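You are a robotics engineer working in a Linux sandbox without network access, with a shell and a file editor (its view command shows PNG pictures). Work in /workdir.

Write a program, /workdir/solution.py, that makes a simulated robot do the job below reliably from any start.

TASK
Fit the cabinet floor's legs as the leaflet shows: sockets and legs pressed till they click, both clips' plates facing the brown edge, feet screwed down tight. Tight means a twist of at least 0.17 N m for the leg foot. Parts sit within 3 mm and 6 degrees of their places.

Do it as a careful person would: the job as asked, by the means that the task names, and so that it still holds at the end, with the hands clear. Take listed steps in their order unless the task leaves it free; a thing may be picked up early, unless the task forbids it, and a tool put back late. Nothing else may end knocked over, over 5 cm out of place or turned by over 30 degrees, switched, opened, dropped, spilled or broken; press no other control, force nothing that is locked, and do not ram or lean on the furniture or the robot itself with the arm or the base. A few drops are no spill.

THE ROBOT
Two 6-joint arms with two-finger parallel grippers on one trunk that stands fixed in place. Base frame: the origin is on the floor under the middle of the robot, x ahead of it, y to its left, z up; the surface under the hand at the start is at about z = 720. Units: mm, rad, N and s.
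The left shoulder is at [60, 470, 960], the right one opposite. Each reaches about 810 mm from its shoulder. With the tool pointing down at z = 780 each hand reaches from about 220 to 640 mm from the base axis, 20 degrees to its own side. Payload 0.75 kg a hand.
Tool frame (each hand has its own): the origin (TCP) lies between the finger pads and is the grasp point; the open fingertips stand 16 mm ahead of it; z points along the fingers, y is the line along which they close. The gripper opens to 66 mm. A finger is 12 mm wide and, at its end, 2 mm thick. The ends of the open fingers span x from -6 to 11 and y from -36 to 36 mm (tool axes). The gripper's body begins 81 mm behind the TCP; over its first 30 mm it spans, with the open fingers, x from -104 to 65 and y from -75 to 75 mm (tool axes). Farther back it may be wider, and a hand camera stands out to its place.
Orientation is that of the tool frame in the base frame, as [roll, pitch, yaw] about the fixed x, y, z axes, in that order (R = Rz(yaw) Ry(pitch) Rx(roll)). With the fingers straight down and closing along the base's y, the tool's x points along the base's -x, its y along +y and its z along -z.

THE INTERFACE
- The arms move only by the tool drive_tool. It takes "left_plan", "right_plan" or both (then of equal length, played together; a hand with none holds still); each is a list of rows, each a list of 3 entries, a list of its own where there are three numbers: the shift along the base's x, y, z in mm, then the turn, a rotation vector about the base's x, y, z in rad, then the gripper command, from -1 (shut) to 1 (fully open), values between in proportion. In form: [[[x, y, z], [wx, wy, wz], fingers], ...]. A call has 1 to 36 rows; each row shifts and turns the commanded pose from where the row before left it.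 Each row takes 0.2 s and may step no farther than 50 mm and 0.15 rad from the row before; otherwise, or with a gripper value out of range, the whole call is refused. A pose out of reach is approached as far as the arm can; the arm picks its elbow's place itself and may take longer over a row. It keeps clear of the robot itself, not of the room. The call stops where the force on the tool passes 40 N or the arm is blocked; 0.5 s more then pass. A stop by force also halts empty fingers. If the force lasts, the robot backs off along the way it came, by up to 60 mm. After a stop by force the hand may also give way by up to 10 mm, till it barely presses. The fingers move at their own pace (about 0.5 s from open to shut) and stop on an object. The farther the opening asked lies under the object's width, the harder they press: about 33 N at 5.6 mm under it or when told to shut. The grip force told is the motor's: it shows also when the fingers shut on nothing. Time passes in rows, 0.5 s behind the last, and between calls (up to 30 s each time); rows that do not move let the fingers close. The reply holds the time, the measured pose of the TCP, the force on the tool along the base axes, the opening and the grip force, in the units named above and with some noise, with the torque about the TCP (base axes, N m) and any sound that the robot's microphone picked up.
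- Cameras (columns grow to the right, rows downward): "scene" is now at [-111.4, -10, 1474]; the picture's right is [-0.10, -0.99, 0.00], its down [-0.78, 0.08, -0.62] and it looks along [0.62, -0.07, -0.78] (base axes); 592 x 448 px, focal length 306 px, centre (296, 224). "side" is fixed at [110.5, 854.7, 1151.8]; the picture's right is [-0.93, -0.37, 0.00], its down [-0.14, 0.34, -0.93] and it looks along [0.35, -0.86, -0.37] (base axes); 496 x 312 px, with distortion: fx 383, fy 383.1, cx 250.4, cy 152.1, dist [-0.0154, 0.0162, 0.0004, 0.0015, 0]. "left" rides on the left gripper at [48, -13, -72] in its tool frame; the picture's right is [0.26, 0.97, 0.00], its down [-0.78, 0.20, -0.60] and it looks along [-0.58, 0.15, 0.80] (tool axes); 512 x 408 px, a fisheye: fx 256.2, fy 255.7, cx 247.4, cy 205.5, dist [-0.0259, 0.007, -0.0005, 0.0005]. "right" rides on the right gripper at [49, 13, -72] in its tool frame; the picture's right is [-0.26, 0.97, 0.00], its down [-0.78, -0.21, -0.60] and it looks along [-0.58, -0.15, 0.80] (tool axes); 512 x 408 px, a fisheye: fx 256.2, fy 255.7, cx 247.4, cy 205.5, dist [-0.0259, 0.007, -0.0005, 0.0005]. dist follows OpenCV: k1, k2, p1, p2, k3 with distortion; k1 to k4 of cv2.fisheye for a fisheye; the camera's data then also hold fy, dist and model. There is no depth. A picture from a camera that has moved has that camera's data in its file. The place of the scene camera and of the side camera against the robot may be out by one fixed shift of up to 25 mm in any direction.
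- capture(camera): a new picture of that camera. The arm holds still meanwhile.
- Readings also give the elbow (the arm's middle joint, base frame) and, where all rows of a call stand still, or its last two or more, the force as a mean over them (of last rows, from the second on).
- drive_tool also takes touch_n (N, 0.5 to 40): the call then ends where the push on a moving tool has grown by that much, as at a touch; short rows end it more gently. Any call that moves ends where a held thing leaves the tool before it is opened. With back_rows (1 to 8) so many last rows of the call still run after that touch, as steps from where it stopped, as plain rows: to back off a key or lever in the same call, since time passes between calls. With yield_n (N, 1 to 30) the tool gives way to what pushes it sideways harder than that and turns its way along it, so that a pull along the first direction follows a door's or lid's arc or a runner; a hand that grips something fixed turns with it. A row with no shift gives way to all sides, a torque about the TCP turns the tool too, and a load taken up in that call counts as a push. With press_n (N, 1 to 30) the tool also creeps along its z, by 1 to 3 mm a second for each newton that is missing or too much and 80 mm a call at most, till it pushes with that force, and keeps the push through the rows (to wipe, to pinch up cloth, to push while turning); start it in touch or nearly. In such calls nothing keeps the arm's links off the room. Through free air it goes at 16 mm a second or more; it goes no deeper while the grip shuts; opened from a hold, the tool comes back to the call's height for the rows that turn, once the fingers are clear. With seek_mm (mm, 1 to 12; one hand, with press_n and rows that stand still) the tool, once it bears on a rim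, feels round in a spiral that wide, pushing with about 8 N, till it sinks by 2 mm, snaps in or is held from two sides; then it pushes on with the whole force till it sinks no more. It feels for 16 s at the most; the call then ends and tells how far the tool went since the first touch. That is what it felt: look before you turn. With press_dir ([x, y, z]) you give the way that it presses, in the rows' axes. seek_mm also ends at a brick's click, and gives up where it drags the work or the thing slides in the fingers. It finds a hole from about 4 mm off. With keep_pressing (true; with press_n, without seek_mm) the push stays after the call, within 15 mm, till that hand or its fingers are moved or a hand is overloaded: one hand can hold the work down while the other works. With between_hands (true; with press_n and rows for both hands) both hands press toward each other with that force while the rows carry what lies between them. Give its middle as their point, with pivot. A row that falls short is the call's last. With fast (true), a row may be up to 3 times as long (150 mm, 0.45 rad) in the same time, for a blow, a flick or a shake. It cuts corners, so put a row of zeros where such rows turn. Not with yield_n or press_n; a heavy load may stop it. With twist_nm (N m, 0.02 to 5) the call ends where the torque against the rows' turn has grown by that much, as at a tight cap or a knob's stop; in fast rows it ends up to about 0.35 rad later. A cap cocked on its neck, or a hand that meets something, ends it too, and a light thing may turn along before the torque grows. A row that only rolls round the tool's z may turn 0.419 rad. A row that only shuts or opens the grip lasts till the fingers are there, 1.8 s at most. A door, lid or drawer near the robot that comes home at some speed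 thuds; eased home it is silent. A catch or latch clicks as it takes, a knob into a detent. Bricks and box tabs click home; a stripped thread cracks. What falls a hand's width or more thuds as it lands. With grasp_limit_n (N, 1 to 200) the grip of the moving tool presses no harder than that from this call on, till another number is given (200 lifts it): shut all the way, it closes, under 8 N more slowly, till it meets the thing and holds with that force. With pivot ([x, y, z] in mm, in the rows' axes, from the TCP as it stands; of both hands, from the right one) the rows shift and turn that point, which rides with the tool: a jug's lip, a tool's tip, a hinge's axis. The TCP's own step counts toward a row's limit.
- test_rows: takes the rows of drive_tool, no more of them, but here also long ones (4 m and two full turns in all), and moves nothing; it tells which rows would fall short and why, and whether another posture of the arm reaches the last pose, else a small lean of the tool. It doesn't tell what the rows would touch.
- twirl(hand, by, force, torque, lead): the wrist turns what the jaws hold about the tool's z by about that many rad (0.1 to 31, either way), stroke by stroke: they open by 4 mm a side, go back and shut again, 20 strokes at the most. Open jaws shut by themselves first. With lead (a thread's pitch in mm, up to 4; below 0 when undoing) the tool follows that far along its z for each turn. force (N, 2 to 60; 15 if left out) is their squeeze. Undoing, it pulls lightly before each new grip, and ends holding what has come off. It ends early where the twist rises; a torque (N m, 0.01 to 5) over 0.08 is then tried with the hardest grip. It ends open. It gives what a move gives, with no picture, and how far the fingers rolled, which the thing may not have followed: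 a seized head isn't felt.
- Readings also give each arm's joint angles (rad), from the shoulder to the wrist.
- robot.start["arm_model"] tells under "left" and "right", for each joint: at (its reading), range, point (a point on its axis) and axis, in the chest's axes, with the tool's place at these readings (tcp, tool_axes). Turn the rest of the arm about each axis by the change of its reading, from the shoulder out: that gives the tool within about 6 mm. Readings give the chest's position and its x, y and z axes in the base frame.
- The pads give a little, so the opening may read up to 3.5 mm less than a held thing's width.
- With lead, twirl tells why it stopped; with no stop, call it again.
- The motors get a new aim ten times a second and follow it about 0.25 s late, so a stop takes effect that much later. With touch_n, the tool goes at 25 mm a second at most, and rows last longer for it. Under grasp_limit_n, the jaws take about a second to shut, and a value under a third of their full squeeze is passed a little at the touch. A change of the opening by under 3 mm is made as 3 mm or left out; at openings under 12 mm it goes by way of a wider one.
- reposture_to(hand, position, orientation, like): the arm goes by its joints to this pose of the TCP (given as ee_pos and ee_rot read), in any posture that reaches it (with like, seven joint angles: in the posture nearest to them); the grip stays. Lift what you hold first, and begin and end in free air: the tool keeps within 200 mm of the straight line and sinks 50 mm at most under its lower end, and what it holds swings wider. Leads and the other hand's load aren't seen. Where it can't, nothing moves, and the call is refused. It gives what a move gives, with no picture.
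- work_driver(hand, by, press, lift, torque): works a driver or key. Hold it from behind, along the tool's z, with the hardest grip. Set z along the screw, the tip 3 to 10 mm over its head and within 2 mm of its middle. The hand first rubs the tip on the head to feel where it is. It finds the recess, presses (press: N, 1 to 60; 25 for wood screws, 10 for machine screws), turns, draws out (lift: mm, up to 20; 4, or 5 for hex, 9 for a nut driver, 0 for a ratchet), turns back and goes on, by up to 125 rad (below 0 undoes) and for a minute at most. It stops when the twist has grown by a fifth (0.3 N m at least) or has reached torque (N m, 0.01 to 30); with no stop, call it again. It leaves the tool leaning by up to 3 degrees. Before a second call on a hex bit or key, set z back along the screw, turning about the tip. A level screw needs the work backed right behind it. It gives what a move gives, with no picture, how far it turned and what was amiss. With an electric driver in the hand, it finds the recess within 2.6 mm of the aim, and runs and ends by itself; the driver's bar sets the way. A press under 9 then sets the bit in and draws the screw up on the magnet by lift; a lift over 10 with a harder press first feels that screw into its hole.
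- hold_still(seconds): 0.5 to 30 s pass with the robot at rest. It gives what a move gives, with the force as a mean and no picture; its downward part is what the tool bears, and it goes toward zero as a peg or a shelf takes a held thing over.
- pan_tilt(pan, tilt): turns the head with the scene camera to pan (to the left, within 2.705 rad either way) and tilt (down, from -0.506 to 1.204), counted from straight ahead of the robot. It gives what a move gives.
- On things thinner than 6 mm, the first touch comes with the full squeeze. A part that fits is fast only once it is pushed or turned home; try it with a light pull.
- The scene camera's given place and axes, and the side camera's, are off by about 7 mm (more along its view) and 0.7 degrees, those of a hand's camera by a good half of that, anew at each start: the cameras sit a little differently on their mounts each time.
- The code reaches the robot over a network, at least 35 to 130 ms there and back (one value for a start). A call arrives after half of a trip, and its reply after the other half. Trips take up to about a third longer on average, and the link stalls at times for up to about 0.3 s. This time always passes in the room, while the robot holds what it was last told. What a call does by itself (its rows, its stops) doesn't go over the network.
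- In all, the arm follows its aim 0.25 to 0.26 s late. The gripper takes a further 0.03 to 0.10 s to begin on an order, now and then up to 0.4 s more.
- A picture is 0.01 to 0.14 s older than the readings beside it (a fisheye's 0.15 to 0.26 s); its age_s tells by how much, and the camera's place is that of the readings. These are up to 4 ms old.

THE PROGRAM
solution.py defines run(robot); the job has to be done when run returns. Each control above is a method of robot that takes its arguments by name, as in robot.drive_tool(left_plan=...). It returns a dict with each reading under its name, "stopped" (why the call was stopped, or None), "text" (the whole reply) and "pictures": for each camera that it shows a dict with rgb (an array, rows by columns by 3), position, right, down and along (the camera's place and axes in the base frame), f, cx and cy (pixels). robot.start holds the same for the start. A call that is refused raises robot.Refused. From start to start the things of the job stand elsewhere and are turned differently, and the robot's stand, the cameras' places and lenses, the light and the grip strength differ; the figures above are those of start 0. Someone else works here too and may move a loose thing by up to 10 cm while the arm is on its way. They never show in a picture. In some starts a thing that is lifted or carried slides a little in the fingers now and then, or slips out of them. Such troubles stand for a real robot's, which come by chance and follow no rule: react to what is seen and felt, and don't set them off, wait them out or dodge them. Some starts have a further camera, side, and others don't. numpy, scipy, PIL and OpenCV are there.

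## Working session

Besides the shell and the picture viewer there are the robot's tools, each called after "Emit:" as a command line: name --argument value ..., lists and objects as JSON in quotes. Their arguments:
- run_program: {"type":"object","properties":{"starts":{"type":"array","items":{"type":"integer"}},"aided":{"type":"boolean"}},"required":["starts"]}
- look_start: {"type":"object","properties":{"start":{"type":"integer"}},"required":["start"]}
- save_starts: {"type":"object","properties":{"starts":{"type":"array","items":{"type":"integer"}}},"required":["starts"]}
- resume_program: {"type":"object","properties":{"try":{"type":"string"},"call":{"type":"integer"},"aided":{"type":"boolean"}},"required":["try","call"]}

Start 0 reads:
time_s: 0.0
left_ee_pos: [282.1, 61.4, 1052.7]
left_ee_rot: [3.128, -0.009, 3.138]
left_ft_force: [0.2, -0.7, 0.4]
left_wrist_torque: [-0.02, 0.01, -0.03]
left_opening: 66.0
left_gripper_force: 0.1
left_joint angles: [1.073, 0.398, 0.0, 1.042, 0.002, 1.719, 1.068]
left_elbow: [142.1, 320.1, 1214.0]
right_ee_pos: [444.6, -279.6, 1006.7]
right_ee_rot: [-3.133, -0.014, -3.138]
right_ft_force: [0.3, 0.1, 1.1]
right_wrist_torque: [-0.01, 0.01, -0.02]
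right_opening: 66.0
right_gripper_force: 0.0
right_joint angles: [0.461, 0.258, 0.0, 1.408, 0.0, 1.492, 0.456]
right_elbow: [180.1, -409.9, 1235.1]
chest position: [-0.1, -0.1, 960.2]
chest axes: [[1.0, 0.0, 0.0], [0.0, 1.0, 0.0], [0.0, 0.0, 1.0]]
head pan, tilt: [-0.105, 0.901]
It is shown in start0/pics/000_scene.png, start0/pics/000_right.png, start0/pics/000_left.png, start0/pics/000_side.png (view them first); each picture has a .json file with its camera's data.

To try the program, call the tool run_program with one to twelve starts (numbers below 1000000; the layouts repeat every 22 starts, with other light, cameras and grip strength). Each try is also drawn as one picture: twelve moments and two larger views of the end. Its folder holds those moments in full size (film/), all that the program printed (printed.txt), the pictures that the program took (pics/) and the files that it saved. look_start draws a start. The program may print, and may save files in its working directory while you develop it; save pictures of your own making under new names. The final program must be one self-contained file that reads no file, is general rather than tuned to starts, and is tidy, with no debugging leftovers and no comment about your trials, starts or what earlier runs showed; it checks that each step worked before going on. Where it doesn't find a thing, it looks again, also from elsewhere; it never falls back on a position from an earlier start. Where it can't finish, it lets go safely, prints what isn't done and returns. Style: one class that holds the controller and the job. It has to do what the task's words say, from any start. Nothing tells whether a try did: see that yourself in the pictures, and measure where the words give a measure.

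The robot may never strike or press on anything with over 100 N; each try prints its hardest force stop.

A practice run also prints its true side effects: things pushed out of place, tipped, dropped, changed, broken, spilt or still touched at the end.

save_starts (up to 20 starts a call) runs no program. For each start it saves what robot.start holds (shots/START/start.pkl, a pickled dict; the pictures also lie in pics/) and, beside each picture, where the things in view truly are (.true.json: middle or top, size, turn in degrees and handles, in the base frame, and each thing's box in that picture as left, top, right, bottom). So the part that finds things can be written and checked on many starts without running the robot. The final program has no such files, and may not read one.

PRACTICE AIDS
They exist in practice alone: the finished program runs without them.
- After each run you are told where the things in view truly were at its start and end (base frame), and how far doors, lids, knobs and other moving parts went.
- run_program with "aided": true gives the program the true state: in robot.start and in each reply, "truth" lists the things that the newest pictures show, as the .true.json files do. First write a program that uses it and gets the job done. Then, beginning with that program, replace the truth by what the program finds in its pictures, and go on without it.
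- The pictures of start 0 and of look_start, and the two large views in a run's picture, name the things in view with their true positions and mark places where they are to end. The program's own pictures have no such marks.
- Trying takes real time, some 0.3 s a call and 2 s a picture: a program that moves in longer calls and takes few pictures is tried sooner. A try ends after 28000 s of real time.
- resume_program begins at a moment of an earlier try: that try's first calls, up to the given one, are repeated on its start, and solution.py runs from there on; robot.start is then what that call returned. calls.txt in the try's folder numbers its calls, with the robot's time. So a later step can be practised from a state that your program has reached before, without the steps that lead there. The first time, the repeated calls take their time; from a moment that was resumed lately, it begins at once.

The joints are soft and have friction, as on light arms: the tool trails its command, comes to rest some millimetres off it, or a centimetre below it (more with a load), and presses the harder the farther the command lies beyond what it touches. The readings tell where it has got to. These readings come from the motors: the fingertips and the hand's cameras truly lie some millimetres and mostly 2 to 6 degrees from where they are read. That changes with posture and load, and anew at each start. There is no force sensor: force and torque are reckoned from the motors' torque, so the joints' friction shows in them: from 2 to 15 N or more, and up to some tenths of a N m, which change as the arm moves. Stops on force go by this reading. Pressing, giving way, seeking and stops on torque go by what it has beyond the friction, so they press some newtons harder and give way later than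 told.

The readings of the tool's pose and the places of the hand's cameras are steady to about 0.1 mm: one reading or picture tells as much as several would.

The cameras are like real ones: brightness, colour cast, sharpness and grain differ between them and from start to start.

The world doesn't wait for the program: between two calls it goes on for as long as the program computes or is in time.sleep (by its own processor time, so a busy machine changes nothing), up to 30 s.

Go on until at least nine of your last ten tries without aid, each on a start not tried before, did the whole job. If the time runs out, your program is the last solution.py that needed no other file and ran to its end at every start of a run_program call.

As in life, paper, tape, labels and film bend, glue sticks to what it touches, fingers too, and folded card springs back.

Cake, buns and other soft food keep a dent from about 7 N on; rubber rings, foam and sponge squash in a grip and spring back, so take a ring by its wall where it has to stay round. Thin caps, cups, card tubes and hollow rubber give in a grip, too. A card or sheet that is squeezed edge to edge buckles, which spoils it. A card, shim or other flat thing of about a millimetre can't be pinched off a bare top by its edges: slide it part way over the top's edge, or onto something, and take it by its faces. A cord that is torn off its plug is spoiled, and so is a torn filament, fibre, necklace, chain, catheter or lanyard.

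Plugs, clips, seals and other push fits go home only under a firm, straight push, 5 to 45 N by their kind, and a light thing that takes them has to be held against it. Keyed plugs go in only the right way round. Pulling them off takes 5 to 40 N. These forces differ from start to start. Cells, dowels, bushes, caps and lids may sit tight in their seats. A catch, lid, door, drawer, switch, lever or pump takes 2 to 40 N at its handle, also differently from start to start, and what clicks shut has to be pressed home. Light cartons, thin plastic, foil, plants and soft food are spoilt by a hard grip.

```bash
cd /workdir; ls -laR . | head -60; for f in start0/pics/*.json; do echo $f; cat $f; echo; done; nproc; free -g; python3 -V
```

```text
.:
total 16
drwxr-xr-x  4 agent agent 4096 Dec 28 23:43 .
drwxr-xr-x 22 root  root  4096 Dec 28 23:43 ..
drwxr-xr-x  2 agent agent 4096 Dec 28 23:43 pics
drwxr-xr-x  3 agent agent 4096 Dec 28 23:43 start0

./pics:
total 8
drwxr-xr-x 2 agent agent 4096 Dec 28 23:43 .
drwxr-xr-x 4 agent agent 4096 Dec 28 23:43 ..

./start0:
total 12
drwxr-xr-x 3 agent agent 4096 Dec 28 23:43 .
drwxr-xr-x 4 agent agent 4096 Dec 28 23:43 ..
drwxr-xr-x 2 agent agent 4096 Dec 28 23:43 pics

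./start0/pics:
total 1252
drwxr-xr-x 2 agent agent   4096 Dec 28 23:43 .
drwxr-xr-x 3 agent agent   4096 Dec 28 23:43 ..
-rw-r--r-- 1 agent agent    269 Jan  1  1970 000_left.json
-rw-r--r-- 1 agent agent 314679 Jan  1  1970 000_left.png
-rw-r--r-- 1 agent agent    275 Jan  1  1970 000_right.json
-rw-r--r-- 1 agent agent 289386 Jan  1  1970 000_right.png
-rw-r--r-- 1 agent agent    198 Jan  1  1970 000_scene.json
-rw-r--r-- 1 agent agent 396022 Jan  1  1970 000_scene.png
-rw-r--r-- 1 agent agent    273 Jan  1  1970 000_side.json
-rw-r--r-- 1 agent agent 249998 Jan  1  1970 000_side.png
start0/pics/000_left.json
{"position": [233.5, 48.6, 1124.9], "right": [-0.2527, 0.9674, 0.0168], "down": [0.782, 0.194, 0.5924], "along": [0.5699, 0.1628, -0.8055], "f": 256.2, "cx": 247.4, "cy": 205.5, "fy": 255.7, "dist": [-0.0259, 0.007, -0.0005, 0.0005], "model": "fisheye", "age_s": 0.204}
start0/pics/000_right.json
{"position": [396.9, -266.4, 1079.4], "right": [0.2526, 0.9675, -0.0113], "down": [0.7852, -0.1981, 0.5866], "along": [0.5653, -0.1571, -0.8098], "f": 256.2, "cx": 247.4, "cy": 205.5, "fy": 255.7, "dist": [-0.0259, 0.007, -0.0005, 0.0005], "model": "fisheye", "age_s": 0.203}
start0/pics/000_scene.json
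{"position": [-111.4, -10.0, 1474.0], "right": [-0.1048, -0.9945, 0.0], "down": [-0.7794, 0.0821, -0.6212], "along": [0.6177, -0.0651, -0.7837], "f": 305.8, "cx": 296.0, "cy": 224.0, "age_s": 0.109}
start0/pics/000_side.json
{"position": [110.5, 854.7, 1151.8], "right": [-0.9275, -0.3737, 0.0], "down": [-0.139, 0.3449, -0.9283], "along": [0.3469, -0.861, -0.3719], "f": 383.0, "cx": 250.4, "cy": 152.1, "fy": 383.1, "dist": [-0.0154, 0.0162, 0.0004, 0.0015, 0], "model": "radial", "age_s": 0.107}
2
               total        used        free      shared  buff/cache   available
Mem:               3           0           3           0           0           3
Swap:              0           0           0
Python 3.13.15
```

View /workdir/start0/pics/000_scene.png

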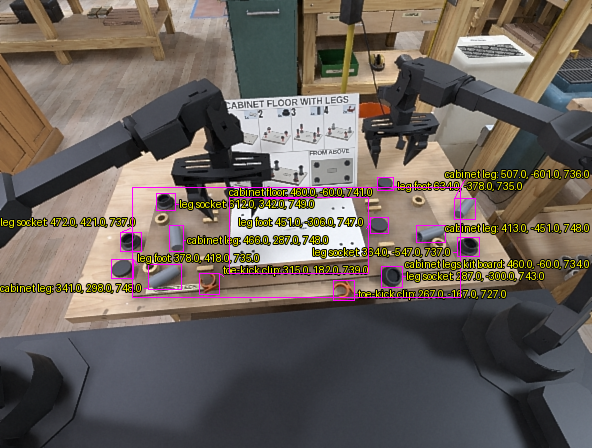

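View /workdir/start0/pics/000_right.png

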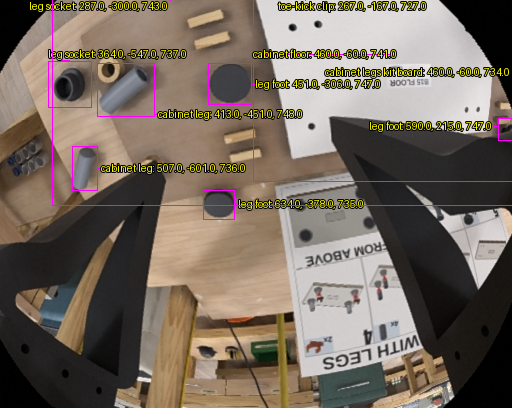

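View /workdir/start0/pics/000_left.png

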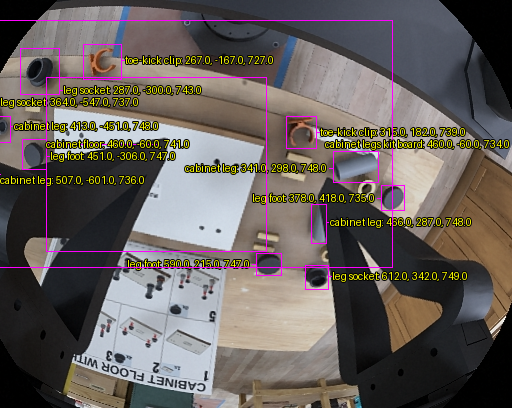

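View /workdir/start0/pics/000_side.png

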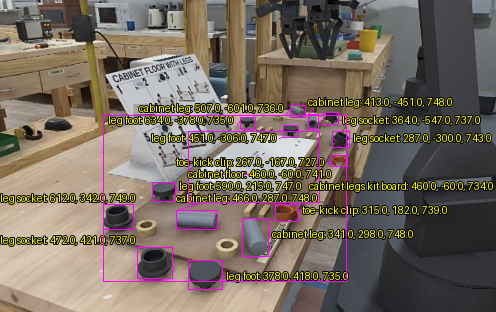

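Emit:
save_starts --starts '[0,1,2,3,4,5,6,7,8,9,10,11,12,13,14,15,16,17,18,19]'

```text
shots/0: start.pkl, pics/000_scene.true.json, pics/000_right.true.json, pics/000_left.true.json, pics/000_side.true.json
shots/1: start.pkl, pics/000_scene.true.json, pics/000_right.true.json, pics/000_left.true.json, pics/000_side.true.json
shots/2: start.pkl, pics/000_scene.true.json, pics/000_right.true.json, pics/000_left.true.json, pics/000_side.true.json
shots/3: start.pkl, pics/000_scene.true.json, pics/000_right.true.json, pics/000_left.true.json, pics/000_side.true.json
shots/4: start.pkl, pics/000_scene.true.json, pics/000_right.true.json, pics/000_left.true.json, pics/000_side.true.json
shots/5: start.pkl, pics/000_scene.true.json, pics/000_right.true.json, pics/000_left.true.json, pics/000_side.true.json
shots/6: start.pkl, pics/000_scene.true.json, pics/000_right.true.json, pics/000_left.true.json, pics/000_side.true.json
shots/7: start.pkl, pics/000_scene.true.json, pics/000_right.true.json, pics/000_left.true.json, pics/000_side.true.json
shots/8: start.pkl, pics/000_scene.true.json, pics/000_right.true.json, pics/000_left.true.json, pics/000_side.true.json
shots/9: start.pkl, pics/000_scene.true.json, pics/000_right.true.json, pics/000_left.true.json, pics/000_side.true.json
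shots/10: start.pkl, pics/000_scene.true.json, pics/000_right.true.json, pics/000_left.true.json, pics/000_side.true.json
shots/11: start.pkl, pics/000_scene.true.json, pics/000_right.true.json, pics/000_left.true.json, pics/000_side.true.json
shots/12: start.pkl, pics/000_scene.true.json, pics/000_right.true.json, pics/000_left.true.json, pics/000_side.true.json
shots/13: start.pkl, pics/000_scene.true.json, pics/000_right.true.json, pics/000_left.true.json, pics/000_side.true.json
shots/14: start.pkl, pics/000_scene.true.json, pics/000_right.true.json, pics/000_left.true.json, pics/000_side.true.json
shots/15: start.pkl, pics/000_scene.true.json, pics/000_right.true.json, pics/000_left.true.json, pics/000_side.true.json
shots/16: start.pkl, pics/000_scene.true.json, pics/000_right.true.json, pics/000_left.true.json, pics/000_side.true.json
shots/17: start.pkl, pics/000_scene.true.json, pics/000_right.true.json, pics/000_left.true.json, pics/000_side.true.json
shots/18: start.pkl, pics/000_scene.true.json, pics/000_right.true.json, pics/000_left.true.json, pics/000_side.true.json
shots/19: start.pkl, pics/000_scene.true.json, pics/000_right.true.json, pics/000_left.true.json, pics/000_side.true.json
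```

```bash
cd /workdir; ls -la shots/0 shots/0/pics; cat shots/0/pics/000_scene.true.json; python3 -c "
import pickle
d=pickle.load(open('shots/0/start.pkl','rb'))
for k,v in d.items():
    if k=='pictures':
        for c,p in v.items(): print(c,{a:(b if a!='rgb' else b.shape) for a,b in p.items()})
    else: print(k,':',v)
"; pip list 2>/dev/null
```

```text
shots/0:
total 2472
drwxr-xr-x  3 agent agent    4096 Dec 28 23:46 .
drwxr-xr-x 22 agent agent    4096 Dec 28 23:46 ..
drwxr-xr-x  2 agent agent    4096 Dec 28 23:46 pics
-rw-r--r--  1 agent agent 2518688 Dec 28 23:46 start.pkl

shots/0/pics:
total 1216
drwxr-xr-x 2 agent agent   4096 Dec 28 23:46 .
drwxr-xr-x 3 agent agent   4096 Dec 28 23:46 ..
-rw-r--r-- 1 agent agent    269 Jan  1  1970 000_left.json
-rw-r--r-- 1 agent agent 302687 Jan  1  1970 000_left.png
-rw-r--r-- 1 agent agent   2685 Jan  1  1970 000_left.true.json
-rw-r--r-- 1 agent agent    275 Jan  1  1970 000_right.json
-rw-r--r-- 1 agent agent 279948 Jan  1  1970 000_right.png
-rw-r--r-- 1 agent agent   2574 Jan  1  1970 000_right.true.json
-rw-r--r-- 1 agent agent    198 Jan  1  1970 000_scene.json
-rw-r--r-- 1 agent agent 383732 Jan  1  1970 000_scene.png
-rw-r--r-- 1 agent agent   2728 Jan  1  1970 000_scene.true.json
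-rw-r--r-- 1 agent agent    273 Jan  1  1970 000_side.json
-rw-r--r-- 1 agent agent 231083 Jan  1  1970 000_side.png
-rw-r--r-- 1 agent agent   2757 Jan  1  1970 000_side.true.json
{"time_s": 0.0, "things": [{"name": "toe-kick clip", "centre": [315.0, 182.0, 739.0], "size": [40.0, 42.0, 15.0], "yaw": -64.0, "tilt": 0, "foot_top_z": [732.0, 747.0], "box": [199, 273, 219, 294]}, {"name": "toe-kick clip", "centre": [267.0, -167.0, 727.0], "size": [40.0, 42.0, 15.0], "yaw": 21.0, "tilt": 0, "foot_top_z": [720.0, 735.0], "box": [333, 280, 354, 300]}, {"name": "leg socket", "centre": [612.0, 342.0, 749.0], "size": [55.0, 55.0, 35.0], "yaw": 64.0, "tilt": 0, "foot_top_z": [732.0, 767.0], "box": [156, 193, 175, 210]}, {"name": "cabinet leg", "centre": [341.0, 298.0, 748.0], "size": [31.0, 31.0, 75.0], "yaw": -57.0, "tilt": 90, "foot_top_z": [732.0, 763.0], "box": [148, 264, 181, 289]}, {"name": "leg foot", "centre": [378.0, 418.0, 735.0], "size": [49.0, 49.0, 31.0], "yaw": -96.0, "tilt": 0, "foot_top_z": [720.0, 751.0], "box": [111, 259, 133, 278]}, {"name": "leg socket", "centre": [287.0, -300.0, 743.0], "size": [55.0, 55.0, 35.0], "yaw": 0.0, "tilt": 22, "foot_top_z": [717.0, 770.0], "box": [381, 266, 402, 287]}, {"name": "cabinet leg", "centre": [413.0, -451.0, 748.0], "size": [31.0, 31.0, 75.0], "yaw": 105.0, "tilt": 90, "foot_top_z": [732.0, 763.0], "box": [416, 225, 445, 242]}, {"name": "leg foot", "centre": [634.0, -378.0, 735.0], "size": [49.0, 49.0, 31.0], "yaw": 40.0, "tilt": 0, "foot_top_z": [720.0, 751.0], "box": [377, 177, 393, 190]}, {"name": "leg socket", "centre": [472.0, 421.0, 737.0], "size": [55.0, 55.0, 35.0], "yaw": 3.0, "tilt": 0, "foot_top_z": [720.0, 755.0], "box": [120, 232, 141, 251]}, {"name": "cabinet leg", "centre": [466.0, 287.0, 748.0], "size": [31.0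, 31.0, 75.0], "yaw": 14.0, "tilt": 90, "foot_top_z": [732.0, 763.0], "box": [169, 225, 183, 251]}, {"name": "leg foot", "centre": [590.0, 215.0, 747.0], "size": [49.0, 49.0, 31.0], "yaw": 115.0, "tilt": 0, "foot_top_z": [732.0, 763.0]}, {"name": "leg socket", "centre": [364.0, -547.0, 737.0], "size": [55.0, 55.0, 35.0], "yaw": -56.0, "tilt": 0, "foot_top_z": [720.0, 755.0], "box": [457, 237, 479, 256]}, {"name": "cabinet leg", "centre": [507.0, -601.0, 736.0], "size": [31.0, 31.0, 75.0], "yaw": -139.0, "tilt": 90, "foot_top_z": [714.0, 758.0], "box": [454, 198, 475, 219]}, {"name": "leg foot", "centre": [451.0, -306.0, 747.0], "size": [49.0, 49.0, 31.0], "yaw": 155.0, "tilt": 0, "foot_top_z": [732.0, 763.0], "box": [370, 217, 388, 233]}, {"name": "cabinet floor", "centre": [460.0, -60.0, 741.0], "size": [380.0, 234.0, 18.0], "yaw": -90.0, "tilt": 0, "foot_top_z": [732.0, 750.0], "box": [229, 197, 368, 273]}, {"name": "cabinet legs kit board", "centre": [460.0, -60.0, 734.0], "size": [880.0, 320.0, 29.0], "yaw": -90.0, "tilt": 0, "foot_top_z": [720.0, 749.0], "box": [132, 187, 460, 297]}]}stopped : None
text : time_s: 0.0
left_ee_pos: [282.1, 61.4, 1052.7]
left_ee_rot: [3.128, -0.009, 3.138]
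left_ft_force: [0.2, -0.7, 0.4]
left_wrist_torque: [-0.02, 0.01, -0.03]
left_opening: 66.0
left_gripper_force: 0.1
left_joint angles: [1.073, 0.398, 0.0, 1.042, 0.002, 1.719, 1.068]
left_elbow: [142.1, 320.1, 1214.0]
right_ee_pos: [444.6, -279.6, 1006.7]
right_ee_rot: [-3.133, -0.014, -3.138]
right_ft_force: [0.3, 0.1, 1.1]
right_wrist_torque: [-0.01, 0.01, -0.02]
right_opening: 66.0
right_gripper_force: 0.0
right_joint angles: [0.461, 0.258, 0.0, 1.408, 0.0, 1.492, 0.456]
right_elbow: [180.1, -409.9, 1235.1]
chest position: [-0.1, -0.1, 960.2]
chest axes: [[1.0, 0.0, 0.0], [0.0, 1.0, 0.0], [0.0, 0.0, 1.0]]
head pan, tilt: [-0.105, 0.901]
time_s : 0.0
left_ee_pos : [282.1, 61.4, 1052.7]
left_ee_rot : [3.128, -0.009, 3.138]
left_ft_force : [0.2, -0.7, 0.4]
left_wrist_torque : [-0.02, 0.01, -0.03]
left_opening : 66.0
left_gripper_force : 0.1
left_joint angles : [1.073, 0.398, 0.0, 1.042, 0.002, 1.719, 1.068]
left_elbow : [142.1, 320.1, 1214.0]
right_ee_pos : [444.6, -279.6, 1006.7]
right_ee_rot : [-3.133, -0.014, -3.138]
right_ft_force : [0.3, 0.1, 1.1]
right_wrist_torque : [-0.01, 0.01, -0.02]
right_opening : 66.0
right_gripper_force : 0.0
right_joint angles : [0.461, 0.258, 0.0, 1.408, 0.0, 1.492, 0.456]
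right_elbow : [180.1, -409.9, 1235.1]
chest position : [-0.1, -0.1, 960.2]
chest axes : [[1.0, 0.0, 0.0], [0.0, 1.0, 0.0], [0.0, 0.0, 1.0]]
head pan, tilt : [-0.105, 0.901]
scene {'position': array([-111.4,  -10. , 1474. ]), 'right': array([-0.1048, -0.9945,  0.    ]), 'down': array([-0.7794,  0.0821, -0.6212]), 'along': array([ 0.6177, -0.0651, -0.7837]), 'f': 305.8, 'cx': 296.0, 'cy': 224.0, 'age_s': 0.109, 'rgb': (448, 592, 3)}
right {'position': array([ 396.9, -266.4, 1079.4]), 'right': array([ 0.2526,  0.9675, -0.0113]), 'down': array([ 0.7852, -0.1981,  0.5866]), 'along': array([ 0.5653, -0.1571, -0.8098]), 'f': 256.2, 'cx': 247.4, 'cy': 205.5, 'fy': 255.7, 'dist': array([-0.0259,  0.007 , -0.0005,  0.0005]), 'model': 'fisheye', 'age_s': 0.203, 'rgb': (408, 512, 3)}
left {'position': array([ 233.5,   48.6, 1124.9]), 'right': array([-0.2527,  0.9674,  0.0168]), 'down': array([0.782 , 0.194 , 0.5924]), 'along': array([ 0.5699,  0.1628, -0.8055]), 'f': 256.2, 'cx': 247.4, 'cy': 205.5, 'fy': 255.7, 'dist': array([-0.0259,  0.007 , -0.0005,  0.0005]), 'model': 'fisheye', 'age_s': 0.204, 'rgb': (408, 512, 3)}
side {'position': array([ 110.5,  854.7, 1151.8]), 'right': array([-0.9275, -0.3737,  0.    ]), 'down': array([-0.139 ,  0.3449, -0.9283]), 'along': array([ 0.3469, -0.861 , -0.3719]), 'f': 383.0, 'cx': 250.4, 'cy': 152.1, 'fy': 383.1, 'dist': array([-0.0154,  0.0162,  0.0004,  0.0015,  0.    ]), 'model': 'radial', 'age_s': 0.107, 'rgb': (312, 496, 3)}
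arm_model : {'left': {'at': [1.07303, 0.39776, 0.0, 1.04231, 0.00157, 1.71915, 1.06884], 'range': [[-3.05433, 3.05433], [-1.81514, 1.22173], [0.0, 0.0], [0.03491, 3.10669], [-3.05433, 3.05433], [-1.8326, 2.19911], [-3.05433, 3.05433]], 'point': [[60.0, 470.0, -48.0], [60.0, 470.0, 0.0], [60.0, 470.0, 0.0], [141.7, 319.7, 253.5], [236.4, 145.4, 279.6], [283.7, 58.3, 292.6], [282.7, 59.9, 187.9]], 'axis': [[0.0, 0.0, -1.0], [0.8787, 0.4774, 0.0], [0.0, 0.0, 0.0], [0.8787, 0.4774, 0.0], [-0.4734, 0.8712, -0.1304], [0.8788, 0.4773, -0.0015], [0.0097, -0.0148, 0.9998]], 'slides': [False, False, False, False, False, False, False], 'tcp': [281.8, 61.3, 92.9], 'tool_axes': [[-1.0, 0.0035, 0.009], [0.0036, 0.9999, 0.0147], [-0.0089, 0.0148, -0.9999]]}, 'right': {'at': [0.46042, 0.25779, 0.0, 1.40831, -0.00035, 1.49295, 0.45623], 'range': [[-3.05433, 3.05433], [-1.81514, 1.22173], [0.0, 0.0], [0.03491, 3.10669], [-3.05433, 3.05433], [-1.8326, 2.19911], [-3.05433, 3.05433]], 'point': [[60.0, -470.0, -48.1], [60.0, -470.0, 0.0], [60.0, -470.0, 0.0], [180.1, -410.4, 274.9], [358.5, -322.0, 255.9], [447.6, -277.8, 246.4], [446.0, -278.6, 141.7]], 'axis': [[0.0, 0.0, 1.0], [-0.4443, 0.8959, 0.0], [0.0, 0.0, 0.0], [-0.4443, 0.8959, 0.0], [0.8918, 0.4422, -0.0951], [-0.4443, 0.8959, -0.0003], [-0.0154, -0.008, -0.9999]], 'slides': [False, False, False, False, False, False, False], 'tcp': [444.7, -279.4, 46.7], 'tool_axes': [[-0.9999, -0.0034, 0.0146], [-0.0035, 1.0, -0.0079], [-0.0146, -0.008, -0.9999]]}}
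```

```bash
cd /workdir; python3 -c "
import cv2, numpy, scipy, PIL
print(cv2.__version__, numpy.__version__, scipy.__version__, PIL.__version__)
import importlib
for m in ['torch','sklearn','matplotlib','skimage','numba','mujoco','jax']:
    try: importlib.import_module(m); print(m,'ok')
    except Exception as e: print(m,'no')
"; which gcc g++ cc clang; mkdir -p tmp; python3 -c "
import cv2
im=cv2.imread('shots/0/pics/000_scene.png')
cv2.imwrite('tmp/a.png',cv2.resize(im[80:320,100:500],None,fx=3.5,fy=3.5,interpolation=cv2.INTER_CUBIC))
im=cv2.imread('shots/0/pics/000_right.png')
cv2.imwrite('tmp/b.png',cv2.resize(im,None,fx=2.5,fy=2.5,interpolation=cv2.INTER_CUBIC))
im=cv2.imread('shots/0/pics/000_left.png')
cv2.imwrite('tmp/c.png',cv2.resize(im,None,fx=2.5,fy=2.5,interpolation=cv2.INTER_CUBIC))
im=cv2.imread('shots/0/pics/000_side.png')
cv2.imwrite('tmp/d.png',cv2.resize(im,None,fx=2.8,fy=2.8,interpolation=cv2.INTER_CUBIC))
"
```

```text
4.12.0 2.3.5 1.16.1 12.3.0
torch no
sklearn no
matplotlib no
skimage no
numba no
mujoco ok
jax nowhich: no gcc in (/usr/local/sbin:/usr/local/bin:/usr/sbin:/usr/bin:/sbin:/bin)
which: no g++ in (/usr/local/sbin:/usr/local/bin:/usr/sbin:/usr/bin:/sbin:/bin)
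which: no cc in (/usr/local/sbin:/usr/local/bin:/usr/sbin:/usr/bin:/sbin:/bin)
which: no clang in (/usr/local/sbin:/usr/local/bin:/usr/sbin:/usr/bin:/sbin:/bin)
```

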